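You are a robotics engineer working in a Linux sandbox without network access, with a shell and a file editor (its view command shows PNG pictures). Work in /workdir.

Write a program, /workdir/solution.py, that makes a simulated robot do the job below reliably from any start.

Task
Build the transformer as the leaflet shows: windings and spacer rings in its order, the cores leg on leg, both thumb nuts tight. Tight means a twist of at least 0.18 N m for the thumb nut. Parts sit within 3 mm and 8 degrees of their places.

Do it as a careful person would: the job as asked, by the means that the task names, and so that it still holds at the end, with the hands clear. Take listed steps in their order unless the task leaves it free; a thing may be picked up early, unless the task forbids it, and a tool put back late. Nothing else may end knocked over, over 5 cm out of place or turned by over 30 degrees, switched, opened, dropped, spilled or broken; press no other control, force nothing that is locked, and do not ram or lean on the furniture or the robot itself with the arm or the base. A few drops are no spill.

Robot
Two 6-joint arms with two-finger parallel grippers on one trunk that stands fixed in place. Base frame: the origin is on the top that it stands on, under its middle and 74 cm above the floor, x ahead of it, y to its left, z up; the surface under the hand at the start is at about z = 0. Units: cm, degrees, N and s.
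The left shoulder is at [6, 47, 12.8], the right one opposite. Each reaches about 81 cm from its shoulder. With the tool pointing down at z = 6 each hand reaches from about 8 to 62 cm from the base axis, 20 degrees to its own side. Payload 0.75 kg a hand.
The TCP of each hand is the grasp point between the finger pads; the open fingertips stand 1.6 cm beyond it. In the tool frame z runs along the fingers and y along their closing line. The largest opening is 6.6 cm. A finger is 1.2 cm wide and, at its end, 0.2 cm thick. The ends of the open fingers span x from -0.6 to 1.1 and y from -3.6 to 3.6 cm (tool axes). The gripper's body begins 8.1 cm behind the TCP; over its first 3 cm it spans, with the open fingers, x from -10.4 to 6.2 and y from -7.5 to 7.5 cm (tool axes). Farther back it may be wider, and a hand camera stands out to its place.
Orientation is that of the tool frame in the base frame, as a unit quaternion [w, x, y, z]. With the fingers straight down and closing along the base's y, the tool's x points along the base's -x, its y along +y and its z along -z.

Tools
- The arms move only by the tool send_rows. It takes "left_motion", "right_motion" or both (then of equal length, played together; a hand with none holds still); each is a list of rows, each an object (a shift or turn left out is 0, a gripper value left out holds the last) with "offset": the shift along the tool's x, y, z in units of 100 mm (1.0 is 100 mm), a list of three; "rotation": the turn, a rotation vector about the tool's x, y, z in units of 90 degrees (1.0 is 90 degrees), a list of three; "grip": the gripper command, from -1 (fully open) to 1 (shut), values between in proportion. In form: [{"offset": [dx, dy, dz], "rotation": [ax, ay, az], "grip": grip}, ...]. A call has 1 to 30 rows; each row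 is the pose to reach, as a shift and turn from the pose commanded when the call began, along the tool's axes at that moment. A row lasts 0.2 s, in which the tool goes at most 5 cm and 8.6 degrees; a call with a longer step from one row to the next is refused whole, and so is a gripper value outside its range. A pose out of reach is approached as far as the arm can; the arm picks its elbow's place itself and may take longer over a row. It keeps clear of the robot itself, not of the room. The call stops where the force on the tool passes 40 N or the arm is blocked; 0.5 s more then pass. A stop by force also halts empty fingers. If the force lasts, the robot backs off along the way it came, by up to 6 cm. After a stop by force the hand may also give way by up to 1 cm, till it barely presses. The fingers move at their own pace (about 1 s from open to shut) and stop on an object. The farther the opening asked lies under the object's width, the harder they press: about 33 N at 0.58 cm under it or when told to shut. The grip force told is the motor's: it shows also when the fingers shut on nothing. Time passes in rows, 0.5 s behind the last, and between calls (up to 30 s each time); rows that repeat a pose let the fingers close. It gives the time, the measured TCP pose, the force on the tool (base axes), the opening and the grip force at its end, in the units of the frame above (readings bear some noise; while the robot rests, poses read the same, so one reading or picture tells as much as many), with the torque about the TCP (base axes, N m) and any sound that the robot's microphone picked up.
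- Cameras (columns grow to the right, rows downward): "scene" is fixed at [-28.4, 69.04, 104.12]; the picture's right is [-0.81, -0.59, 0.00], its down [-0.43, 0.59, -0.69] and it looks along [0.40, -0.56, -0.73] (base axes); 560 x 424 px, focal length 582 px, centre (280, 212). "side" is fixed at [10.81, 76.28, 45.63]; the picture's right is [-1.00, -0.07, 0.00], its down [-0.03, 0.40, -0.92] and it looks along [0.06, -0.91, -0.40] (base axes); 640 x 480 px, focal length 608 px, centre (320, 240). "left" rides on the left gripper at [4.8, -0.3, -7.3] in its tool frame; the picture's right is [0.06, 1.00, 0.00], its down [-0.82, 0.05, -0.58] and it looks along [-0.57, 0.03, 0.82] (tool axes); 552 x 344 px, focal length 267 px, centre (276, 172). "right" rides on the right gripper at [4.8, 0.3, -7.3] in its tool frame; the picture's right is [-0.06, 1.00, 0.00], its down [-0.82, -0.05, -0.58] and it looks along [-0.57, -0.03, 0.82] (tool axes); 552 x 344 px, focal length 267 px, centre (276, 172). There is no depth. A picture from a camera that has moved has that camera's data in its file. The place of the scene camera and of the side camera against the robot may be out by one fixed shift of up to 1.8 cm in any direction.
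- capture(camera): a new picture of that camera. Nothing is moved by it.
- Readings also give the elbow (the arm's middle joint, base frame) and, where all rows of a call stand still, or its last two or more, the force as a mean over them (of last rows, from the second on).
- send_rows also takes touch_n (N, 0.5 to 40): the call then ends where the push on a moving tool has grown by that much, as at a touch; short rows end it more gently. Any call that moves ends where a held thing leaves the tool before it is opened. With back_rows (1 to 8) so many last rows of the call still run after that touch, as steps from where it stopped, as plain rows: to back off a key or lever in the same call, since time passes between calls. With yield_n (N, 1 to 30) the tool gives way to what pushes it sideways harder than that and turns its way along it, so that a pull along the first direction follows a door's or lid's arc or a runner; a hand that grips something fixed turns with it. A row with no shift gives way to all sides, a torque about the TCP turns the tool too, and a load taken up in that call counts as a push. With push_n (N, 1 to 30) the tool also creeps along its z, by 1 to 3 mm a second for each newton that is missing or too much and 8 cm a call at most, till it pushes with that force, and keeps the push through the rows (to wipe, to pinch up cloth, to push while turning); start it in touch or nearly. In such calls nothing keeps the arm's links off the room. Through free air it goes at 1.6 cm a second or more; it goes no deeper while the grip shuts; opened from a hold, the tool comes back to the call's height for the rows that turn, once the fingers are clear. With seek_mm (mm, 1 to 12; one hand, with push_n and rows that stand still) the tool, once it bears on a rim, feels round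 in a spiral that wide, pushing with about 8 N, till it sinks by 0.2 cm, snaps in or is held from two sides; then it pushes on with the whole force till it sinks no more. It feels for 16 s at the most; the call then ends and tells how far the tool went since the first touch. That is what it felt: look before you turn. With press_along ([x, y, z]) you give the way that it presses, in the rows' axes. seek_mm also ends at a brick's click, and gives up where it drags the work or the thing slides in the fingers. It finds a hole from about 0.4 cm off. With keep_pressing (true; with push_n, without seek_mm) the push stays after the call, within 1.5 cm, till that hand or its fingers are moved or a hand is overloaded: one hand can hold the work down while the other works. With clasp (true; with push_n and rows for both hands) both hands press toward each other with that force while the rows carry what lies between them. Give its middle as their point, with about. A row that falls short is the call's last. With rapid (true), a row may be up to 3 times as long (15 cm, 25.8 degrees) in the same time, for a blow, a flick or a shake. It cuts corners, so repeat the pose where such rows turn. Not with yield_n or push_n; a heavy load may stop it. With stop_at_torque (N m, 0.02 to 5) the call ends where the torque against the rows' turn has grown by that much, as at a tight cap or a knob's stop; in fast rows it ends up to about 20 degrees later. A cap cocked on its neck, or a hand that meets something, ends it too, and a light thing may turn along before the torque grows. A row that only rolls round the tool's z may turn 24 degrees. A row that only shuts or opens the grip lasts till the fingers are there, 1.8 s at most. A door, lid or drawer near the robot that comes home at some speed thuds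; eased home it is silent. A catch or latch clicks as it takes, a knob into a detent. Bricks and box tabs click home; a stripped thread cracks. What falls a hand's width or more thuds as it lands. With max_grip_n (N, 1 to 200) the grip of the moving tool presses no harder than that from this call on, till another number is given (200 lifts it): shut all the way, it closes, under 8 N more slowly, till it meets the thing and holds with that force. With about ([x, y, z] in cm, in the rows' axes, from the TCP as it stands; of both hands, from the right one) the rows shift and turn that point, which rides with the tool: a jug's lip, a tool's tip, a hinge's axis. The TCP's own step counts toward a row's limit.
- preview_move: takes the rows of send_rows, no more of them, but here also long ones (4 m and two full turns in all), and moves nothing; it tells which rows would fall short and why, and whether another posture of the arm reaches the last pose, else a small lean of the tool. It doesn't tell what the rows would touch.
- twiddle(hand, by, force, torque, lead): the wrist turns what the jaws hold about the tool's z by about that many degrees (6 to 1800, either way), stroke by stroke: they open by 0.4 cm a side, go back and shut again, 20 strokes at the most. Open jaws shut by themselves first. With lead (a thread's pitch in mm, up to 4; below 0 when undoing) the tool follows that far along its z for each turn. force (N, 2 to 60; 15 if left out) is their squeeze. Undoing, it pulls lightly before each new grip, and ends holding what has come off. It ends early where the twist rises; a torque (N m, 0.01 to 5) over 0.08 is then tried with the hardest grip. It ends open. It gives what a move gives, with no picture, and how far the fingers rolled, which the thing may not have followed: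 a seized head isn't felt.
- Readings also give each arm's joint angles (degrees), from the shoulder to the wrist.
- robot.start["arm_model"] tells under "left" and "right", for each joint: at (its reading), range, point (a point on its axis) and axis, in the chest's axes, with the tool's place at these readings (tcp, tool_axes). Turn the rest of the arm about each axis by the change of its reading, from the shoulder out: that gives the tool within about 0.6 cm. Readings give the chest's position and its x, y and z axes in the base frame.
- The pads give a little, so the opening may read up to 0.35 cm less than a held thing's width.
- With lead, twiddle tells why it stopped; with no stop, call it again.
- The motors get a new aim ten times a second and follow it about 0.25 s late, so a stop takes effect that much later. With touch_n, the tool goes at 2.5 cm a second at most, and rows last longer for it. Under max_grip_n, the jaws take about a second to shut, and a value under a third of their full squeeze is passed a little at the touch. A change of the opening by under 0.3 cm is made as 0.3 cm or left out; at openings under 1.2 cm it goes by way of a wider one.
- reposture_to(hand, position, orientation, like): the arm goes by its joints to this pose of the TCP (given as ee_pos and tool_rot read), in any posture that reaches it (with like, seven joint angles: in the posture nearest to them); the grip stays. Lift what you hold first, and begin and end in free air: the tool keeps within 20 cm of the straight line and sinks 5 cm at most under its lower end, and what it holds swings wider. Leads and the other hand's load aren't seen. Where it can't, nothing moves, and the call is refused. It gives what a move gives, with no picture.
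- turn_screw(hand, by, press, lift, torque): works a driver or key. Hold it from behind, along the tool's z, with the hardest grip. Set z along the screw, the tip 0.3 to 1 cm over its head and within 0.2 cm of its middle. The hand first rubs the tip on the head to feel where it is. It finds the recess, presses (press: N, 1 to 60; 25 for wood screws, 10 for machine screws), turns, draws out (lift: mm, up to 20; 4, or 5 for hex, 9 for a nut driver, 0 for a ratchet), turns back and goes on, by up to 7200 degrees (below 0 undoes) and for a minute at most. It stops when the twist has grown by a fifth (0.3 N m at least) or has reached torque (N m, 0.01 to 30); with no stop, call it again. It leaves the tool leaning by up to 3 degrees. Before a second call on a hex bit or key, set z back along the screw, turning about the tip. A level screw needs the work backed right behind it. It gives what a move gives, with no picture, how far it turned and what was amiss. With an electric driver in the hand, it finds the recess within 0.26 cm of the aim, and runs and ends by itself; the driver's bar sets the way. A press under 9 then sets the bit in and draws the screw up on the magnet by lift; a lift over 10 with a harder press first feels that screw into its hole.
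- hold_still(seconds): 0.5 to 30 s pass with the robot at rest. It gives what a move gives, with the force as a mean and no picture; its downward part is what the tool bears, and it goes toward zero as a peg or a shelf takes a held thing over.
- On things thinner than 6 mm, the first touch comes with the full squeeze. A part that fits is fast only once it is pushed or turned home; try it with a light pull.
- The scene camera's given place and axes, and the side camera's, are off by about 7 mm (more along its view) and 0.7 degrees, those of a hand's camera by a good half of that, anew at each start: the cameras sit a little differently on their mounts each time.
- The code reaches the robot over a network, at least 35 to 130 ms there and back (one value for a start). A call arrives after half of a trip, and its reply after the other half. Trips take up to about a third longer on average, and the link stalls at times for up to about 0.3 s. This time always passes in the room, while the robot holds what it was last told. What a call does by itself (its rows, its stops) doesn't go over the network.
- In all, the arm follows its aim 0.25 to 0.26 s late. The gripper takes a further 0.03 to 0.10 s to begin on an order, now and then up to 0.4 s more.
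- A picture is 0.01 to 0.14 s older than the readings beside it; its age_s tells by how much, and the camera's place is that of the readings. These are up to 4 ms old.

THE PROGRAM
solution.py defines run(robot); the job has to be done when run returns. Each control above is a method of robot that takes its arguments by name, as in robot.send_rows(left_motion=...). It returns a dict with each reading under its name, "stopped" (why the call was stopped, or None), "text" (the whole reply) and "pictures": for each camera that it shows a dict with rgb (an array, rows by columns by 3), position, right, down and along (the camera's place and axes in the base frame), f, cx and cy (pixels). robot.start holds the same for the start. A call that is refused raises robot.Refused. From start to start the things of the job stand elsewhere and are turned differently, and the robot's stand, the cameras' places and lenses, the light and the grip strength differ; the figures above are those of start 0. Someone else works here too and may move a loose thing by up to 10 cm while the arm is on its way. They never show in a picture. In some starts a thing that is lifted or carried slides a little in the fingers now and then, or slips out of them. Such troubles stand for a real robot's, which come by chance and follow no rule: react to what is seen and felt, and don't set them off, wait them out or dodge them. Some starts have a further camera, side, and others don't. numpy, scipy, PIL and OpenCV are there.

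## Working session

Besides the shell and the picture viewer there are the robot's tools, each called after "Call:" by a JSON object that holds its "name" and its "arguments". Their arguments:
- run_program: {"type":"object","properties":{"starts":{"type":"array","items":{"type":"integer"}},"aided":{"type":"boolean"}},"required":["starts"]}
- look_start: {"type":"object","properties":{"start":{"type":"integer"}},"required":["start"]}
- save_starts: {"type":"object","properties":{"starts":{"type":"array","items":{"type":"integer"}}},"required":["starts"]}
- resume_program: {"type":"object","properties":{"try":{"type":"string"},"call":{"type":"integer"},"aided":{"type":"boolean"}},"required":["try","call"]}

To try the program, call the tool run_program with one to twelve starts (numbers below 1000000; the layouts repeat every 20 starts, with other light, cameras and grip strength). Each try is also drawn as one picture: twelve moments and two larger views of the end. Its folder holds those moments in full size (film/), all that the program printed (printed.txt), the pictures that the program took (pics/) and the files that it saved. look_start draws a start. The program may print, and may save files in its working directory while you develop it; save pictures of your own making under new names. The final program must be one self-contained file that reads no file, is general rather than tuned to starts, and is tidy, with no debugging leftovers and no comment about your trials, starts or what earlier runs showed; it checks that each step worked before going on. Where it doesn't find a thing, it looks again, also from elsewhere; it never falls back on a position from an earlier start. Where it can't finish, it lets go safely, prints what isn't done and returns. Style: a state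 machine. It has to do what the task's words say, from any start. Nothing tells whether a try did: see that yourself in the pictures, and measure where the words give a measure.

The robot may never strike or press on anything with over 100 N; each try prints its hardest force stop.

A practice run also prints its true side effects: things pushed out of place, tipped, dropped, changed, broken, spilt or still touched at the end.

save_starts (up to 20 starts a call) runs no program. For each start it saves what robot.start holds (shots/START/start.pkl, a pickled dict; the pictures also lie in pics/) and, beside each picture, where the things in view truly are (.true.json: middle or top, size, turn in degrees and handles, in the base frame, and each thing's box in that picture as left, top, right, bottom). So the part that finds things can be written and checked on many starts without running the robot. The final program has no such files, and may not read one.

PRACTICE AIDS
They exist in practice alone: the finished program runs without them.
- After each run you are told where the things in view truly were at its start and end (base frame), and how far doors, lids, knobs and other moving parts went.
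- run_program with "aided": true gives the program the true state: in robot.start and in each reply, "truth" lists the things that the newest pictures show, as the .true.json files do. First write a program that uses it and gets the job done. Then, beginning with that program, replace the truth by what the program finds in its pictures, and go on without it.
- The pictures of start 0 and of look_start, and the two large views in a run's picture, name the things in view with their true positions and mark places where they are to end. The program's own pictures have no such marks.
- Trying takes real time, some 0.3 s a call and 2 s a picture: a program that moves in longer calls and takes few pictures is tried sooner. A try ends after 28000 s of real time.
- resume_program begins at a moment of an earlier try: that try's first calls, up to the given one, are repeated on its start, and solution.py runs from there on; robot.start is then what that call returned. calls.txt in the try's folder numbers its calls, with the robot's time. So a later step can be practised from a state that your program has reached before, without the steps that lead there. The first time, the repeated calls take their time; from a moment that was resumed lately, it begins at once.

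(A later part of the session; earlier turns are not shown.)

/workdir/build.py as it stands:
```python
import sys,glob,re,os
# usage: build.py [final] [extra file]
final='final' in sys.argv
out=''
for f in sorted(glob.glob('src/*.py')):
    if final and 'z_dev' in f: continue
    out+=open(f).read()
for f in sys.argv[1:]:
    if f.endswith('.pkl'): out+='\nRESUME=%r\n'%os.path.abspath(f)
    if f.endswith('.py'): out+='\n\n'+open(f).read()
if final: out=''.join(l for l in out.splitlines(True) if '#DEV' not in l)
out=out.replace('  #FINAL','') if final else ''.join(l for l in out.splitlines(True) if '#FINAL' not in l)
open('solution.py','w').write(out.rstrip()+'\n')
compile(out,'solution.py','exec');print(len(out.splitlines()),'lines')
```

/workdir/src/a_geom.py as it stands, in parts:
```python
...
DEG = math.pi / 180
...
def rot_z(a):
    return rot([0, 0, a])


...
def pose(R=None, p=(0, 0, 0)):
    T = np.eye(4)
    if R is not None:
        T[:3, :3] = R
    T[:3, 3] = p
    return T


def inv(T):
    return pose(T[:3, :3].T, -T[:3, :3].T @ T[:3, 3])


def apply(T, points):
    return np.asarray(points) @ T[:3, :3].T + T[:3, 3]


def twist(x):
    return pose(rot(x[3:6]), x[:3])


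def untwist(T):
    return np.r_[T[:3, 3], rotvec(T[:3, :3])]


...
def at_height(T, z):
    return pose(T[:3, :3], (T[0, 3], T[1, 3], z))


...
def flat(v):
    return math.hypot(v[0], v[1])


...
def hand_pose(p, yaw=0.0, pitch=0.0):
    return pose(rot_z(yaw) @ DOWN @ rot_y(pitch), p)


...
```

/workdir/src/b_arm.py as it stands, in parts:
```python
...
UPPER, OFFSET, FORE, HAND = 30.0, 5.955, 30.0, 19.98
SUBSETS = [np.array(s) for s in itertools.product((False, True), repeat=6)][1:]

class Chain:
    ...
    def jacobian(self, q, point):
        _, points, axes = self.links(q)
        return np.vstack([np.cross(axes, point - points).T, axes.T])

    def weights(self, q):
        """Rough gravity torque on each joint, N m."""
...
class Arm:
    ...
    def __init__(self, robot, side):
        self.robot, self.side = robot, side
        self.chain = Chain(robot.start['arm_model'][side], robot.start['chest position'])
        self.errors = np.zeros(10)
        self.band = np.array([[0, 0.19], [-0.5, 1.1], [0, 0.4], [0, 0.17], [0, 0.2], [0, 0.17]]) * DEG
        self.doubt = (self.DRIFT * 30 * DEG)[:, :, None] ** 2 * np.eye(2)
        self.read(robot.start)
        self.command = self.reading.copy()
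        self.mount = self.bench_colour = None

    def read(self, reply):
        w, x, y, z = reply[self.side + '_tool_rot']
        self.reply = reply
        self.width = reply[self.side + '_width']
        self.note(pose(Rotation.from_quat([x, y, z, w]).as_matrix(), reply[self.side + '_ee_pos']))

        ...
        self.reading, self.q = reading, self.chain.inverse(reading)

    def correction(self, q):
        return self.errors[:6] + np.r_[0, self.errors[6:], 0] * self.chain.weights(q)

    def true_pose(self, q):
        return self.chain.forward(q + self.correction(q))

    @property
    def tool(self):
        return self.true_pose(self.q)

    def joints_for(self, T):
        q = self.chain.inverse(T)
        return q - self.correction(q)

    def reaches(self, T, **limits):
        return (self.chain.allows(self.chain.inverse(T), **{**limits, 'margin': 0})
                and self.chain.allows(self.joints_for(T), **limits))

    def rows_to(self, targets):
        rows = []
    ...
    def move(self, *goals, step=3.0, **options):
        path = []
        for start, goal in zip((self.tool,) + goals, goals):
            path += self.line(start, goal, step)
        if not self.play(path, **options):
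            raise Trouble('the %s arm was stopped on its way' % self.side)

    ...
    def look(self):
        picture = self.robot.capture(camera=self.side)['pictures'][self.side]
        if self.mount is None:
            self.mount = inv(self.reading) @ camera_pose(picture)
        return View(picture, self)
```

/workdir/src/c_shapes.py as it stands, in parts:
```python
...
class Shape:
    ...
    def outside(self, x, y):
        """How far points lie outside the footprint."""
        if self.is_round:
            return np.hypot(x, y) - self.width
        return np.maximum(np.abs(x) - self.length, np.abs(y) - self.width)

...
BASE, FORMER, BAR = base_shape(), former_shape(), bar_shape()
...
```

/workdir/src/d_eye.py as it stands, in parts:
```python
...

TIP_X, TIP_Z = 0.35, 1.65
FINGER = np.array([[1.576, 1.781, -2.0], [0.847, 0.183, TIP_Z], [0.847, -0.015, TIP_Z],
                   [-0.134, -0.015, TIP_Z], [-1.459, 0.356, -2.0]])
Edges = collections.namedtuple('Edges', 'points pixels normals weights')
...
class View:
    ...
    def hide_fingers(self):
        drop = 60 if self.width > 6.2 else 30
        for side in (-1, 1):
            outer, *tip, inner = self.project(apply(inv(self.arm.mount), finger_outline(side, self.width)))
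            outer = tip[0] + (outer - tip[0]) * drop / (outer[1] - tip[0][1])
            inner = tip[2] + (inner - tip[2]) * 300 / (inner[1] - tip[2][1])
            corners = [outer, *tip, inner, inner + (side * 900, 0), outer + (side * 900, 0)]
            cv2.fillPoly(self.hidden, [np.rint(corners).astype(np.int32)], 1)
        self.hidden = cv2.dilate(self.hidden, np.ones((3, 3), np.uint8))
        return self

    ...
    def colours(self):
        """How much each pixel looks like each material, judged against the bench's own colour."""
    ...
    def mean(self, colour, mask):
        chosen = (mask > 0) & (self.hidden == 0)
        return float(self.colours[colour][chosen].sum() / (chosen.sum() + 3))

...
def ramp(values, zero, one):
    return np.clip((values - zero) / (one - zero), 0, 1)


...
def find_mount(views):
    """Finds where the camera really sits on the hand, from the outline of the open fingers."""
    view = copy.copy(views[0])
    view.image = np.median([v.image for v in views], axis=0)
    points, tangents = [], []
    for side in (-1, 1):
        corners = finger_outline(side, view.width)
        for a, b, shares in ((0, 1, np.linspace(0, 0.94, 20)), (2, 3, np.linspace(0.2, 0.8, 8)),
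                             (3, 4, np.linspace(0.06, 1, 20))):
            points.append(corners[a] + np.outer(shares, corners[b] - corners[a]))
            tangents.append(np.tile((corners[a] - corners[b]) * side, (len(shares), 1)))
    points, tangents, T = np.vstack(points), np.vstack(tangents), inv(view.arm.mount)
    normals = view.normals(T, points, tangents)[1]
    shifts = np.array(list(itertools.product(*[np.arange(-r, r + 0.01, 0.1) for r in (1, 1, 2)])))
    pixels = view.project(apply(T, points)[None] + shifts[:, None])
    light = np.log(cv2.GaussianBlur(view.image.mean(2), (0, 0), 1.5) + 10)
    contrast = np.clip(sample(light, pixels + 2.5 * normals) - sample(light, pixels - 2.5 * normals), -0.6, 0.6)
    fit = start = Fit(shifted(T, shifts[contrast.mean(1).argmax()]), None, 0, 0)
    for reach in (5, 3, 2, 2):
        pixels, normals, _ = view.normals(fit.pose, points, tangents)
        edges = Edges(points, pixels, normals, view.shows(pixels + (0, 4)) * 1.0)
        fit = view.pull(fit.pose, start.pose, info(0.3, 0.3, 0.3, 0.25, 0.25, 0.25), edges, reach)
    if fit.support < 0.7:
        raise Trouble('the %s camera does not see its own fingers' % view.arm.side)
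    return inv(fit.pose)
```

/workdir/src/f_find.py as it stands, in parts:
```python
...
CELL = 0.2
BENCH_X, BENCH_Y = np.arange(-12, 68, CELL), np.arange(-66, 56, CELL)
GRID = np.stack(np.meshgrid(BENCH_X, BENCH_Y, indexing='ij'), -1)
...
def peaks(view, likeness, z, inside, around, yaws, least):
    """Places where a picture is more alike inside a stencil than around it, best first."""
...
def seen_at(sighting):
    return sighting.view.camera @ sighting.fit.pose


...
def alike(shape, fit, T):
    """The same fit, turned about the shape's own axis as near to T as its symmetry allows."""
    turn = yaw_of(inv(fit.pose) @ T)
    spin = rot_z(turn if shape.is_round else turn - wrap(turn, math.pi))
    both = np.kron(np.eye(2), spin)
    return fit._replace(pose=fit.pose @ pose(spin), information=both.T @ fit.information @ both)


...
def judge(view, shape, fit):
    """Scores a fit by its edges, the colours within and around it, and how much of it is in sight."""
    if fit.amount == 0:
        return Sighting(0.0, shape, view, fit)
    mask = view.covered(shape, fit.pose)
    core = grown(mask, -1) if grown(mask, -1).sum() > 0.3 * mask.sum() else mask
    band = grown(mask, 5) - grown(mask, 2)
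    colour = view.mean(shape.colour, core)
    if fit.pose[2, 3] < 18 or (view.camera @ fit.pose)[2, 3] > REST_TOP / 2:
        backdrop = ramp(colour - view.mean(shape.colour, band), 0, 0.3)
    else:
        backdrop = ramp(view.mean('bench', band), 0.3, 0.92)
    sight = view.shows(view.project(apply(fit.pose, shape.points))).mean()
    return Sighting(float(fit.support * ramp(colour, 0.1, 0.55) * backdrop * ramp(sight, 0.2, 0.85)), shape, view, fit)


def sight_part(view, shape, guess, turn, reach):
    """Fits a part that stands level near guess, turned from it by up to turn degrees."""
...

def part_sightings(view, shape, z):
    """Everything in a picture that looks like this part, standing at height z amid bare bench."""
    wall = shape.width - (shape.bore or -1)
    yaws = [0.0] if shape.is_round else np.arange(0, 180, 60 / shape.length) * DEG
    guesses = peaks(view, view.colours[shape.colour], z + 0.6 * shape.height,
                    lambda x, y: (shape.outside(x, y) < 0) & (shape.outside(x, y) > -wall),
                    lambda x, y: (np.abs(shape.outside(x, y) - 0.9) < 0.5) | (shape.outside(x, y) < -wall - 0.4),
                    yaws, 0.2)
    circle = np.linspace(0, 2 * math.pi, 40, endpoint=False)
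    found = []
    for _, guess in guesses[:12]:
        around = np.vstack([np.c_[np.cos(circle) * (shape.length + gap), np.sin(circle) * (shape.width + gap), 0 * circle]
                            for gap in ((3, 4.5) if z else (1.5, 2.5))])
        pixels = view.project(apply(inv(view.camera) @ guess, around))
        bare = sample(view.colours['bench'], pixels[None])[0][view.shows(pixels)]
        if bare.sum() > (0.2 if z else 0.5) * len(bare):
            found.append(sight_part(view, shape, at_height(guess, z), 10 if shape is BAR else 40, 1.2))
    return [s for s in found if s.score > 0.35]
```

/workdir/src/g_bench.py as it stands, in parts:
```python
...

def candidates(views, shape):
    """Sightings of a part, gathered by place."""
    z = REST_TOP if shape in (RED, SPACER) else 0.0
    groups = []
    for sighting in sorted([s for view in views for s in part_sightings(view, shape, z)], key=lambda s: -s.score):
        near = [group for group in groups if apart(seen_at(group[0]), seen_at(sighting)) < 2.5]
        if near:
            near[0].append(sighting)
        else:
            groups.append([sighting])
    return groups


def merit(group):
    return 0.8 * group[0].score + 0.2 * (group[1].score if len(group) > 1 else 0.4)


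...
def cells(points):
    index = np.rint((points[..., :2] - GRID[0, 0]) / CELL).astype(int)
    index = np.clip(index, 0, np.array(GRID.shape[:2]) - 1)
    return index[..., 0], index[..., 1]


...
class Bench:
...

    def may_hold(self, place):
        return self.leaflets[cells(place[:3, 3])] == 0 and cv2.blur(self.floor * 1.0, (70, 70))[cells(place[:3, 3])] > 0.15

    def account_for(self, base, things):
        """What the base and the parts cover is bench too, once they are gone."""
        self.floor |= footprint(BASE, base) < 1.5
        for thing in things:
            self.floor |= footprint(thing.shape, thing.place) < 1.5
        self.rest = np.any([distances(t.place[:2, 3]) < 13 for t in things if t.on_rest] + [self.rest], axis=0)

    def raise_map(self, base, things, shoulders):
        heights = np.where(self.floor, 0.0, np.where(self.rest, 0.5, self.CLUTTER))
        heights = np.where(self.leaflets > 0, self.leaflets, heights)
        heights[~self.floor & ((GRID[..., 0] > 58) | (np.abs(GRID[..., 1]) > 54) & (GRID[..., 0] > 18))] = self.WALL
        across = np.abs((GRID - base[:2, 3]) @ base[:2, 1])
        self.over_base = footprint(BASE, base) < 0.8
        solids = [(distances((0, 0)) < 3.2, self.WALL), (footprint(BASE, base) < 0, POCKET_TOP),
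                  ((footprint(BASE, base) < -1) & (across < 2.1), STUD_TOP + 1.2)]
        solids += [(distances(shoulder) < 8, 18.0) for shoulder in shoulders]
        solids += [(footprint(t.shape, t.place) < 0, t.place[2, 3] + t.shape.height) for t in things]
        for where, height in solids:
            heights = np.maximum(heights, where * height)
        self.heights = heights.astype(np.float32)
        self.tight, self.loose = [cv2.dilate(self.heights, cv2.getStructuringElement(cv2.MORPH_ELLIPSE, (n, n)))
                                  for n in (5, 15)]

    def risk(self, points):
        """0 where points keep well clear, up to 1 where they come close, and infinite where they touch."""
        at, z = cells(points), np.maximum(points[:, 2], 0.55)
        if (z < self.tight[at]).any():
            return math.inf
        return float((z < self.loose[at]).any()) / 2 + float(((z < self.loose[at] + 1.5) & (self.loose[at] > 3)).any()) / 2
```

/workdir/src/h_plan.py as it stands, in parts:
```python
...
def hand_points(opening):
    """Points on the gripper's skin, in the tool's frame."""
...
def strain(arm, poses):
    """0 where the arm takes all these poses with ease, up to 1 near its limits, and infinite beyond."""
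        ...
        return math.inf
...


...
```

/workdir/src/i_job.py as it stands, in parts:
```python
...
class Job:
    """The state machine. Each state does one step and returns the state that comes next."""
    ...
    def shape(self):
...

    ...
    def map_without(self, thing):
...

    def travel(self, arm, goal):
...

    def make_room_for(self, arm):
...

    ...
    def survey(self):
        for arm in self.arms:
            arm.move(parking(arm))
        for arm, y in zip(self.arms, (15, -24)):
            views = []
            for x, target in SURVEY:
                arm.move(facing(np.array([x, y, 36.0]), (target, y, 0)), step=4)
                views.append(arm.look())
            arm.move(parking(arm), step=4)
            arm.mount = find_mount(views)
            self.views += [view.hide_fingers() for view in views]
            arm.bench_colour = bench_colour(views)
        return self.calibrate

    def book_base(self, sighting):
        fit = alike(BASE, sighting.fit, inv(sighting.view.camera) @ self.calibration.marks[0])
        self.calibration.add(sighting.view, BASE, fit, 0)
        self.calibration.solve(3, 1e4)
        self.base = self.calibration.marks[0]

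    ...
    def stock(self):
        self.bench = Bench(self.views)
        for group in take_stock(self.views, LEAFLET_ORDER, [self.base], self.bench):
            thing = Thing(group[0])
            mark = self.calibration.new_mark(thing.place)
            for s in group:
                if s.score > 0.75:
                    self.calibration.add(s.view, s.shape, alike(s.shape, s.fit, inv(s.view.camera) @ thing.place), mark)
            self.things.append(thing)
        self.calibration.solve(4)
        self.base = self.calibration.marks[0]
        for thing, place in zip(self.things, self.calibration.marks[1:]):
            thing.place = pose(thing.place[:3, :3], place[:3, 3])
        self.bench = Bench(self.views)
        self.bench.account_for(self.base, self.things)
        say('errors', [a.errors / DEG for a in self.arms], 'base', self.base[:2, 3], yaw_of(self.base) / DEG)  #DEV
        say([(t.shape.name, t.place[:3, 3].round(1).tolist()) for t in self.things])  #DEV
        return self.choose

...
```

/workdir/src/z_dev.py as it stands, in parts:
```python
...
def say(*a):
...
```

```bash
cd /workdir && cat > src/e_calib.py <<'E'


# ---------------------------------------------------------------- calibration

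class Calibration:
    """Finds the arms' errors from pictures of things that stand level and still.

    For each arm: six joint offsets, four joints' sag, and how the camera's mount is
    shifted along the fingers and tilted about their tips.
    """

    SPREAD = np.r_[np.array([1.0, 1.2, 1.2, 4.0, 2.5, 3.5, 0.06, 0.06, 0.08, 0.08]) * DEG, 0.15, 0.35 * DEG, 0.35 * DEG]

    def __init__(self, arms):
        self.arms, self.marks, self.sightings = arms, [], []

    def new_mark(self, place):
        self.marks.append(place)
        return len(self.marks) - 1

    def add(self, sighting, mark):
        """Books a sighting, trusting it no more than the arm's readings and the shape's sizes deserve."""
        view = sighting.view
        fit = alike(sighting.shape, sighting.fit, inv(view.camera) @ self.marks[mark])
        ray = -inv(fit.pose)[:3, 3]
        size, tilt = (0.002, 0.1) if sighting.shape is BASE else (0.02, 3.0)
        modes = [np.r_[size * ray, 0, 0, 0]]
        for axis in np.eye(3):
            modes += [np.r_[0.04 * axis, 0, 0, 0], np.r_[np.cross(axis, ray), axis] * 0.08 * DEG,
                      np.r_[0, 0, 0, axis] * tilt * DEG]
        noise = np.array(modes).T @ np.array(modes)
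        information = fit.information @ np.linalg.inv(np.eye(6) + noise @ fit.information)
        self.sightings.append((view.arm, view.q, fit.pose, information, mark))

    def solve(self, rounds, tolerance=12.0):
        each = len(self.SPREAD)
        first_mark = each * len(self.arms)
        for _ in range(rounds):
            prior = np.r_[np.tile(self.SPREAD, len(self.arms)) ** -2, np.full(3 * len(self.marks), 1e-2)]
            H = np.diag(prior)
            b = -prior * np.r_[np.concatenate([arm.errors for arm in self.arms]), np.zeros(3 * len(self.marks))]
            for arm, q, seen, information, mark in self.sightings:
                place, tool = self.marks[mark], arm.true_pose(q)
                error = untwist(inv(tool @ arm.mount @ seen) @ place)
                joints = arm.chain.jacobian(q + arm.correction(q), place[:3, 3])
                lever = place[:3, 3] - apply(tool, TIPS)
                mount = [np.r_[tool[:3, 2], 0, 0, 0]] + [np.r_[np.cross(axis, lever), axis] for axis in tool[:3, :2].T]
                motions = np.column_stack([joints, (joints * arm.chain.weights(q))[:, 1:5], *mount])
                J = np.c_[-np.kron(np.eye(2), place[:3, :3].T) @ motions, np.eye(6)[:, [0, 1, 5]]]
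                weight = information / (1 + error @ information @ error / tolerance)
                index = np.r_[each * self.arms.index(arm) + np.arange(each), first_mark + 3 * mark + np.arange(3)]
                H[np.ix_(index, index)] += J.T @ weight @ J
                b[index] -= J.T @ weight @ error
            change = np.linalg.solve(H, b)
            for k, arm in enumerate(self.arms):
                arm.errors = arm.errors + change[each * k:each * (k + 1)]
            for k, (x, y, yaw) in enumerate(change[first_mark:].reshape(-1, 3)):
                self.marks[k] = self.marks[k] @ pose(rot_z(yaw), (x, y, 0))
E
python3 - <<'E'
import re
p='src/b_arm.py';s=open(p).read()
s=s.replace("self.errors = np.zeros(10)","self.errors = np.zeros(13)").replace("self.errors[6:], 0]","self.errors[6:10], 0]")
s=s.replace("self.mount = self.bench_colour = None","self.finger_mount = self.bench_colour = None")
s=s.replace("""        if self.mount is None:
            self.mount = inv""","""        if self.finger_mount is None:
            self.finger_mount = inv""")
s=s.replace("""    def joints_for(""","""    @property
    def mount(self):
        \"\"\"The camera in the tool's frame.\"\"\"
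        return pose(p=TIPS) @ twist(np.r_[0, 0, self.errors[10:], 0]) @ pose(p=-TIPS) @ self.finger_mount

    def joints_for(""")
s=s.replace("SUBSETS =","TIP_X, TIP_Z = 0.35, 1.65\nTIPS = np.array([TIP_X, 0, TIP_Z])\nSUBSETS =")
open(p,'w').write(s)
p='src/d_eye.py';s=open(p).read()
s=s.replace("TIP_X, TIP_Z = 0.35, 1.65\n","").replace("inv(self.arm.mount), finger_outline","inv(self.arm.finger_mount), finger_outline").replace("inv(view.arm.mount)","inv(view.arm.finger_mount)")
open(p,'w').write(s)
p='src/f_find.py';s=open(p).read()
a=s.index("    if fit.pose[2, 3] < 18 or");b=s.index("    sight = view.shows")
s=s[:a]+"    contrast = ramp(1 - view.mean(shape.colour, band) / (colour + 0.01), 0.1, 0.65)\n"+s[b:]
s=s.replace("* backdrop *","* contrast *")
a=s.index("def part_sightings(")
s=s[:a]+'''def part_sightings(view, shape, z, may_hold):
    """Everything in a picture that looks like this part, standing at height z in a place that may hold it."""
    wall = shape.width - (shape.bore or -1)
    yaws = [0.0] if shape.is_round else np.arange(0, 180, 60 / shape.length) * DEG
    guesses = peaks(view, view.colours[shape.colour], z + 0.6 * shape.height,
                    lambda x, y: (shape.outside(x, y) < 0) & (shape.outside(x, y) > -wall),
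                    lambda x, y: (np.abs(shape.outside(x, y) - 0.9) < 0.5) | (shape.outside(x, y) < -wall - 0.4),
                    yaws, 0.2)
    guesses = [at_height(guess, z) for _, guess in guesses if may_hold(shape, at_height(guess, z))]
    found = [sight_part(view, shape, guess, 10 if shape is BAR else 40, 1.2) for guess in guesses[:6]]
    return [s for s in found if s.score > 0.35]
'''
open(p,'w').write(s)
p='src/g_bench.py';s=open(p).read()
s=s.replace("def candidates(views, shape):","def candidates(views, shape, bench):")
s=s.replace("""    groups = []
    for sighting in sorted([s for view in views for s in part_sightings(view, shape, z)], key=lambda s: -s.score):""","""    found, groups = [s for view in views for s in part_sightings(view, shape, z, bench.may_hold)], []
    for sighting in sorted(found, key=lambda s: -s.score):""")
s=s.replace("""candidates(views, shape)
              if merit(group) > 0.4 and bench.may_hold(seen_at(group[0]))
              and all(""","""candidates(views, shape, bench)
              if merit(group) > 0.4 and all(""")
a=s.index("    def may_hold(");b=s.index("    def account_for(")
s=s[:a]+'''    def may_hold(self, shape, place):
        """A part lies amid bare bench, or on the rest that does."""
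        on_rest, circle = place[2, 3] > 0, np.linspace(0, 2 * math.pi, 40, endpoint=False)
        around = [np.c_[np.cos(circle) * (shape.length + gap), np.sin(circle) * (shape.width + gap), 0 * circle]
                  for gap in ((3, 4.5) if on_rest else (1.5, 2.5))]
        bare = self.floor[cells(apply(place, np.vstack(around)))].mean()
        return bare > (0.2 if on_rest else 0.62) and place[0, 3] < self.foot[cells(place[:3, 3])[1]]

'''+s[b:]
s=s.replace('''    @property
    def leaflets(self):
        """The leaflets lean back from where the bare bench ends."""
        foot = np.where(self.floor, GRID[..., 0], -99).max(0) - 0.5
        return self.LEAFLET_SLOPE * np.maximum(GRID[..., 0] - foot, 0)
''','''    @property
    def foot(self):
        """Where the bare bench ends ahead, for each y. The leaflets lean back from there."""
        return BENCH_X[-1 - self.floor[::-1].argmax(0)] - np.where(self.floor.any(0), 0.5, 99)
''')
s=s.replace("        heights = np.where(self.leaflets > 0, self.leaflets, heights)\n","        heights = np.where(GRID[..., 0] > self.foot, self.LEAFLET_SLOPE * (GRID[..., 0] - self.foot), heights)\n")
open(p,'w').write(s)
p='src/i_job.py';s=open(p).read()
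s=s.replace("arm.mount = find_mount(views)","arm.finger_mount = find_mount(views)")
s=s.replace("""        fit = alike(BASE, sighting.fit, inv(sighting.view.camera) @ self.calibration.marks[0])
        self.calibration.add(sighting.view, BASE, fit, 0)
""","""        self.calibration.add(sighting, 0)
""")
s=s.replace("self.calibration.add(s.view, s.shape, alike(s.shape, s.fit, inv(s.view.camera) @ thing.place), mark)","self.calibration.add(s, mark)")
s=s.replace("[a.errors / DEG for a in self.arms]","[a.errors / np.r_[[DEG] * 10, 1, DEG, DEG] for a in self.arms]")
open(p,'w').write(s)
E
cat > /tmp/touch.py <<'E'
def choose(self):
    self.map_without(None)
    room = cv2.distanceTransform((self.bench.heights == 0).astype(np.uint8), cv2.DIST_L2, 5) * CELL
    spots = GRID[::15, ::15][room[::15, ::15] > 5.5]
    for arm in self.arms:
        self.make_room_for(arm)
        for want in ((12, 14), (35, 20), (20, 0), (20, 30)):
            ok = [p for p in spots if strain(arm, [hand_pose((*p, 2), -arm.chain.sign*.7)]) == 0 and self.bench.risk(apply(hand_pose((*p, 2), -arm.chain.sign*.7), hand_points(6.6))) == 0]
            p = min(ok, key=lambda p: flat(p - np.array(want) * (1, arm.chain.sign)))
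            T = hand_pose((*p, 2.6), -arm.chain.sign*.7)
            self.travel(arm, T); out = []
            for z in (1.9, 1.5, 1.2, 0.9):
                arm.move(at_height(T, z), step=.2, learn=False)
                out.append([apply(arm.tool, [.35, s * 3.4, 1.65])[2] for s in (-1, 1)] + [arm.reply[arm.side + '_force'][2]])
            say('touch', arm.side, p, np.array(out).round(2).tolist())
            arm.move(at_height(T, 6))
    return None
Job.choose = choose
E
python3 build.py /tmp/touch.py
```

```text
1707 lines
```

Call:
{"name": "run_program", "arguments": {"starts": [24,38,31,33]}}

```text
start 24: the program ran to its end; ended at 210 s after 103 calls; force stops 1, the hardest at 53 N; side effects: none; picture: runs/023_start24/film.png
truly, at the start (base frame, cm): 
truly, at the end (base frame, cm): 
Not done: the right arm was stopped on its way

start 38: the program ran to its end; ended at 202 s after 103 calls; force stops 1, the hardest at 48 N; side effects: none; picture: runs/023_start38/film.png
truly, at the start (base frame, cm): 
truly, at the end (base frame, cm): 
Not done: the right arm was stopped on its way

start 31: the program ran to its end; ended at 143 s after 71 calls; force stops 1, the hardest at 47 N; side effects: none; picture: runs/023_start31/film.png
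truly, at the start (base frame, cm): 
truly, at the end (base frame, cm): 
Not done: the left arm was stopped on its way

start 33: the program ran to its end; ended at 156 s after 78 calls; force stops 1, the hardest at 56 N; side effects: none; picture: runs/023_start33/film.png
truly, at the start (base frame, cm): 
truly, at the end (base frame, cm): 
Not done: the left arm was stopped on its way
```

```bash
cd /workdir && for d in runs/023*; do grep  'touch\|errors\|TROUB\|!' $d/log.txt | cut -c1-260; grep -c '^look.*0\.9' $d/log.txt; grep -o 'core\|former\|winding\|ring\|nut\|bar' $d/log.txt | wc -l; done
```

```text
errors [array([ 2.67,  1.96, -0.77, -9.1 , -0.17,  3.8 , -0.09,  0.01, -0.04,  0.02, -0.09,  0.39, -0.07]), array([ 0.24,  0.91, -0.87,  0.05, -0.61, -1.06, -0.1 , -0.05,  0.  , -0.04,  0.02,  0.1 ,  0.  ])] base [15.78  4.03] 20.991522643870173
touch left [21. 24.] [[0.41, 0.4, 1.6], [0.02, 0.02, 1.4], [-0.24, -0.25, 8.4], [-0.25, -0.28, 22.0]]
touch left [27. 24.] [[0.31, 0.29, 0.2], [0.0, -0.01, 1.3], [-0.3, -0.29, 2.2], [-0.33, -0.3, 18.9]]
touch left [24. 21.] [[0.19, 0.2, 1.0], [-0.18, -0.17, 0.7], [-0.27, -0.27, 8.8], [-0.28, -0.28, 20.5]]
touch left [21. 30.] [[0.33, 0.3, 1.8], [-0.07, -0.05, 2.9], [-0.22, -0.22, 10.8], [-0.23, -0.25, 35.4]]
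touch right [ 12. -15.] [[0.46, 0.45, 1.4], [-0.01, -0.02, 1.4], [-0.11, -0.13, 11.4], [-0.11, -0.13, 26.8]]
touch right [ 39. -27.] [[0.24, 0.22, 2.6], [0.17, 0.19, 9.4], [0.15, 0.16, 21.7], [0.15, 0.14, 24.4]]
touch right [ 15. -12.] [[0.24, 0.22, 0.8], [-0.06, -0.07, 3.8], [-0.07, -0.08, 17.2], [-0.08, -0.08, 27.3]]
   ! right  stopped in row 5 (right hand): the force on the tool passed its limit at 53 N (the readings are from after the stop); the commanded pose is now the measured one []
TROUBLE the right arm was stopped on its way
8
11
errors [array([-0.7 , -1.13,  0.16,  1.3 , -0.84,  2.  ,  0.11, -0.02, -0.  , -0.02, -0.08, -0.27,  0.05]), array([-0.06, -0.49,  0.12,  1.18, -1.57, -1.15,  0.02,  0.  , -0.02,  0.  , -0.03, -0.3 , -0.04])] base [ 6.77 23.1 ] 91.85761235182608
touch left [18. 15.] [[0.33, 0.31, 1.5], [0.04, 0.02, 3.3], [0.04, 0.02, 12.2], [0.04, 0.02, 27.3]]
touch left [33. 15.] [[0.23, 0.23, 1.2], [0.03, 0.03, 9.5], [0.03, 0.02, 7.0], [0.02, 0.01, 20.1]]
touch left [21. -3.] [[0.09, 0.1, 0.4], [0.08, 0.06, 0.1], [-0.32, -0.32, 6.0], [-0.31, -0.31, 9.3]]
   ! left  stopped in row 5 (left hand): the force on the tool passed its limit at 47 N (the readings are from after the stop); the commanded pose is now the measured one []
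TROUBLE the left arm was stopped on its way
7
11
errors [array([ 0.16,  0.65, -0.55, -1.01,  1.71,  0.78, -0.03, -0.01,  0.  ,  0.01, -0.15,  0.09,  0.05]), array([-0.06,  0.1 ,  0.13,  0.65,  0.24, -1.16, -0.  ,  0.  ,  0.  , -0.01, -0.14, -0.21,  0.01])] base [39.8  -1.18] 173.38697080264606
touch left [12. 15.] [[0.13, 0.14, 1.8], [-0.16, -0.16, 2.3], [-0.15, -0.17, 18.1], [-0.16, -0.17, 18.8]]
touch left [36. 21.] [[0.44, 0.39, 1.0], [-0.06, -0.1, 10.3], [-0.12, -0.11, 16.6], [-0.09, -0.11, 21.4]]
touch left [18.  0.] [[-0.08, -0.06, 1.3], [-0.05, -0.08, -0.1], [-0.21, -0.21, 14.3], [-0.21, -0.21, 13.3]]
   ! left  stopped in row 5 (left hand): the force on the tool passed its limit at 56 N (the readings are from after the stop); the commanded pose is now the measured one []
TROUBLE the left arm was stopped on its way
10
11
errors [array([ 1.76,  2.7 , -2.12, -6.02,  1.51,  7.01, -0.07,  0.01, -0.03,  0.03, -0.15,  0.32,  0.23]), array([ 1.11,  1.23, -1.01, -3.58,  0.21,  0.37, -0.06,  0.02, -0.04,  0.03, -0.13, -0.18, -0.02])] base [33.03 -0.98] 177.42168358338134
touch left [ 9. 15.] [[0.25, 0.23, 1.5], [0.0, -0.02, 7.6], [-0.01, -0.03, 22.9], [-0.0, -0.04, 29.2]]
touch left [30. 24.] [[0.17, 0.17, 1.7], [-0.19, -0.19, 1.6], [-0.33, -0.33, 9.1], [-0.34, -0.34, 17.7]]
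touch left [15. -6.] [[0.02, 0.07, 0.2], [0.0, -0.03, 0.4], [-0.1, -0.15, 11.2], [-0.11, -0.16, 14.2]]
touch left [24. 30.] [[0.3, 0.28, 0.8], [-0.1, -0.13, 3.2], [-0.11, -0.14, 18.1], [-0.14, -0.15, 32.6]]
touch right [ 12. -15.] [[0.32, 0.27, 2.1], [-0.09, -0.12, 1.4], [-0.12, -0.15, 8.3], [-0.13, -0.16, 22.1]]
touch right [ 30. -27.] [[0.22, 0.21, 1.9], [-0.08, -0.08, 2.1], [-0.1, -0.1, 19.2], [-0.11, -0.11, 28.7]]
touch right [15.  3.] [[0.21, 0.17, 1.0], [-0.11, -0.13, 1.5], [-0.14, -0.15, 10.9], [-0.14, -0.15, 9.8]]
   ! right  stopped in row 5 (right hand): the force on the tool passed its limit at 48 N (the readings are from after the stop); the commanded pose is now the measured one []
TROUBLE the right arm was stopped on its way
10
11
```

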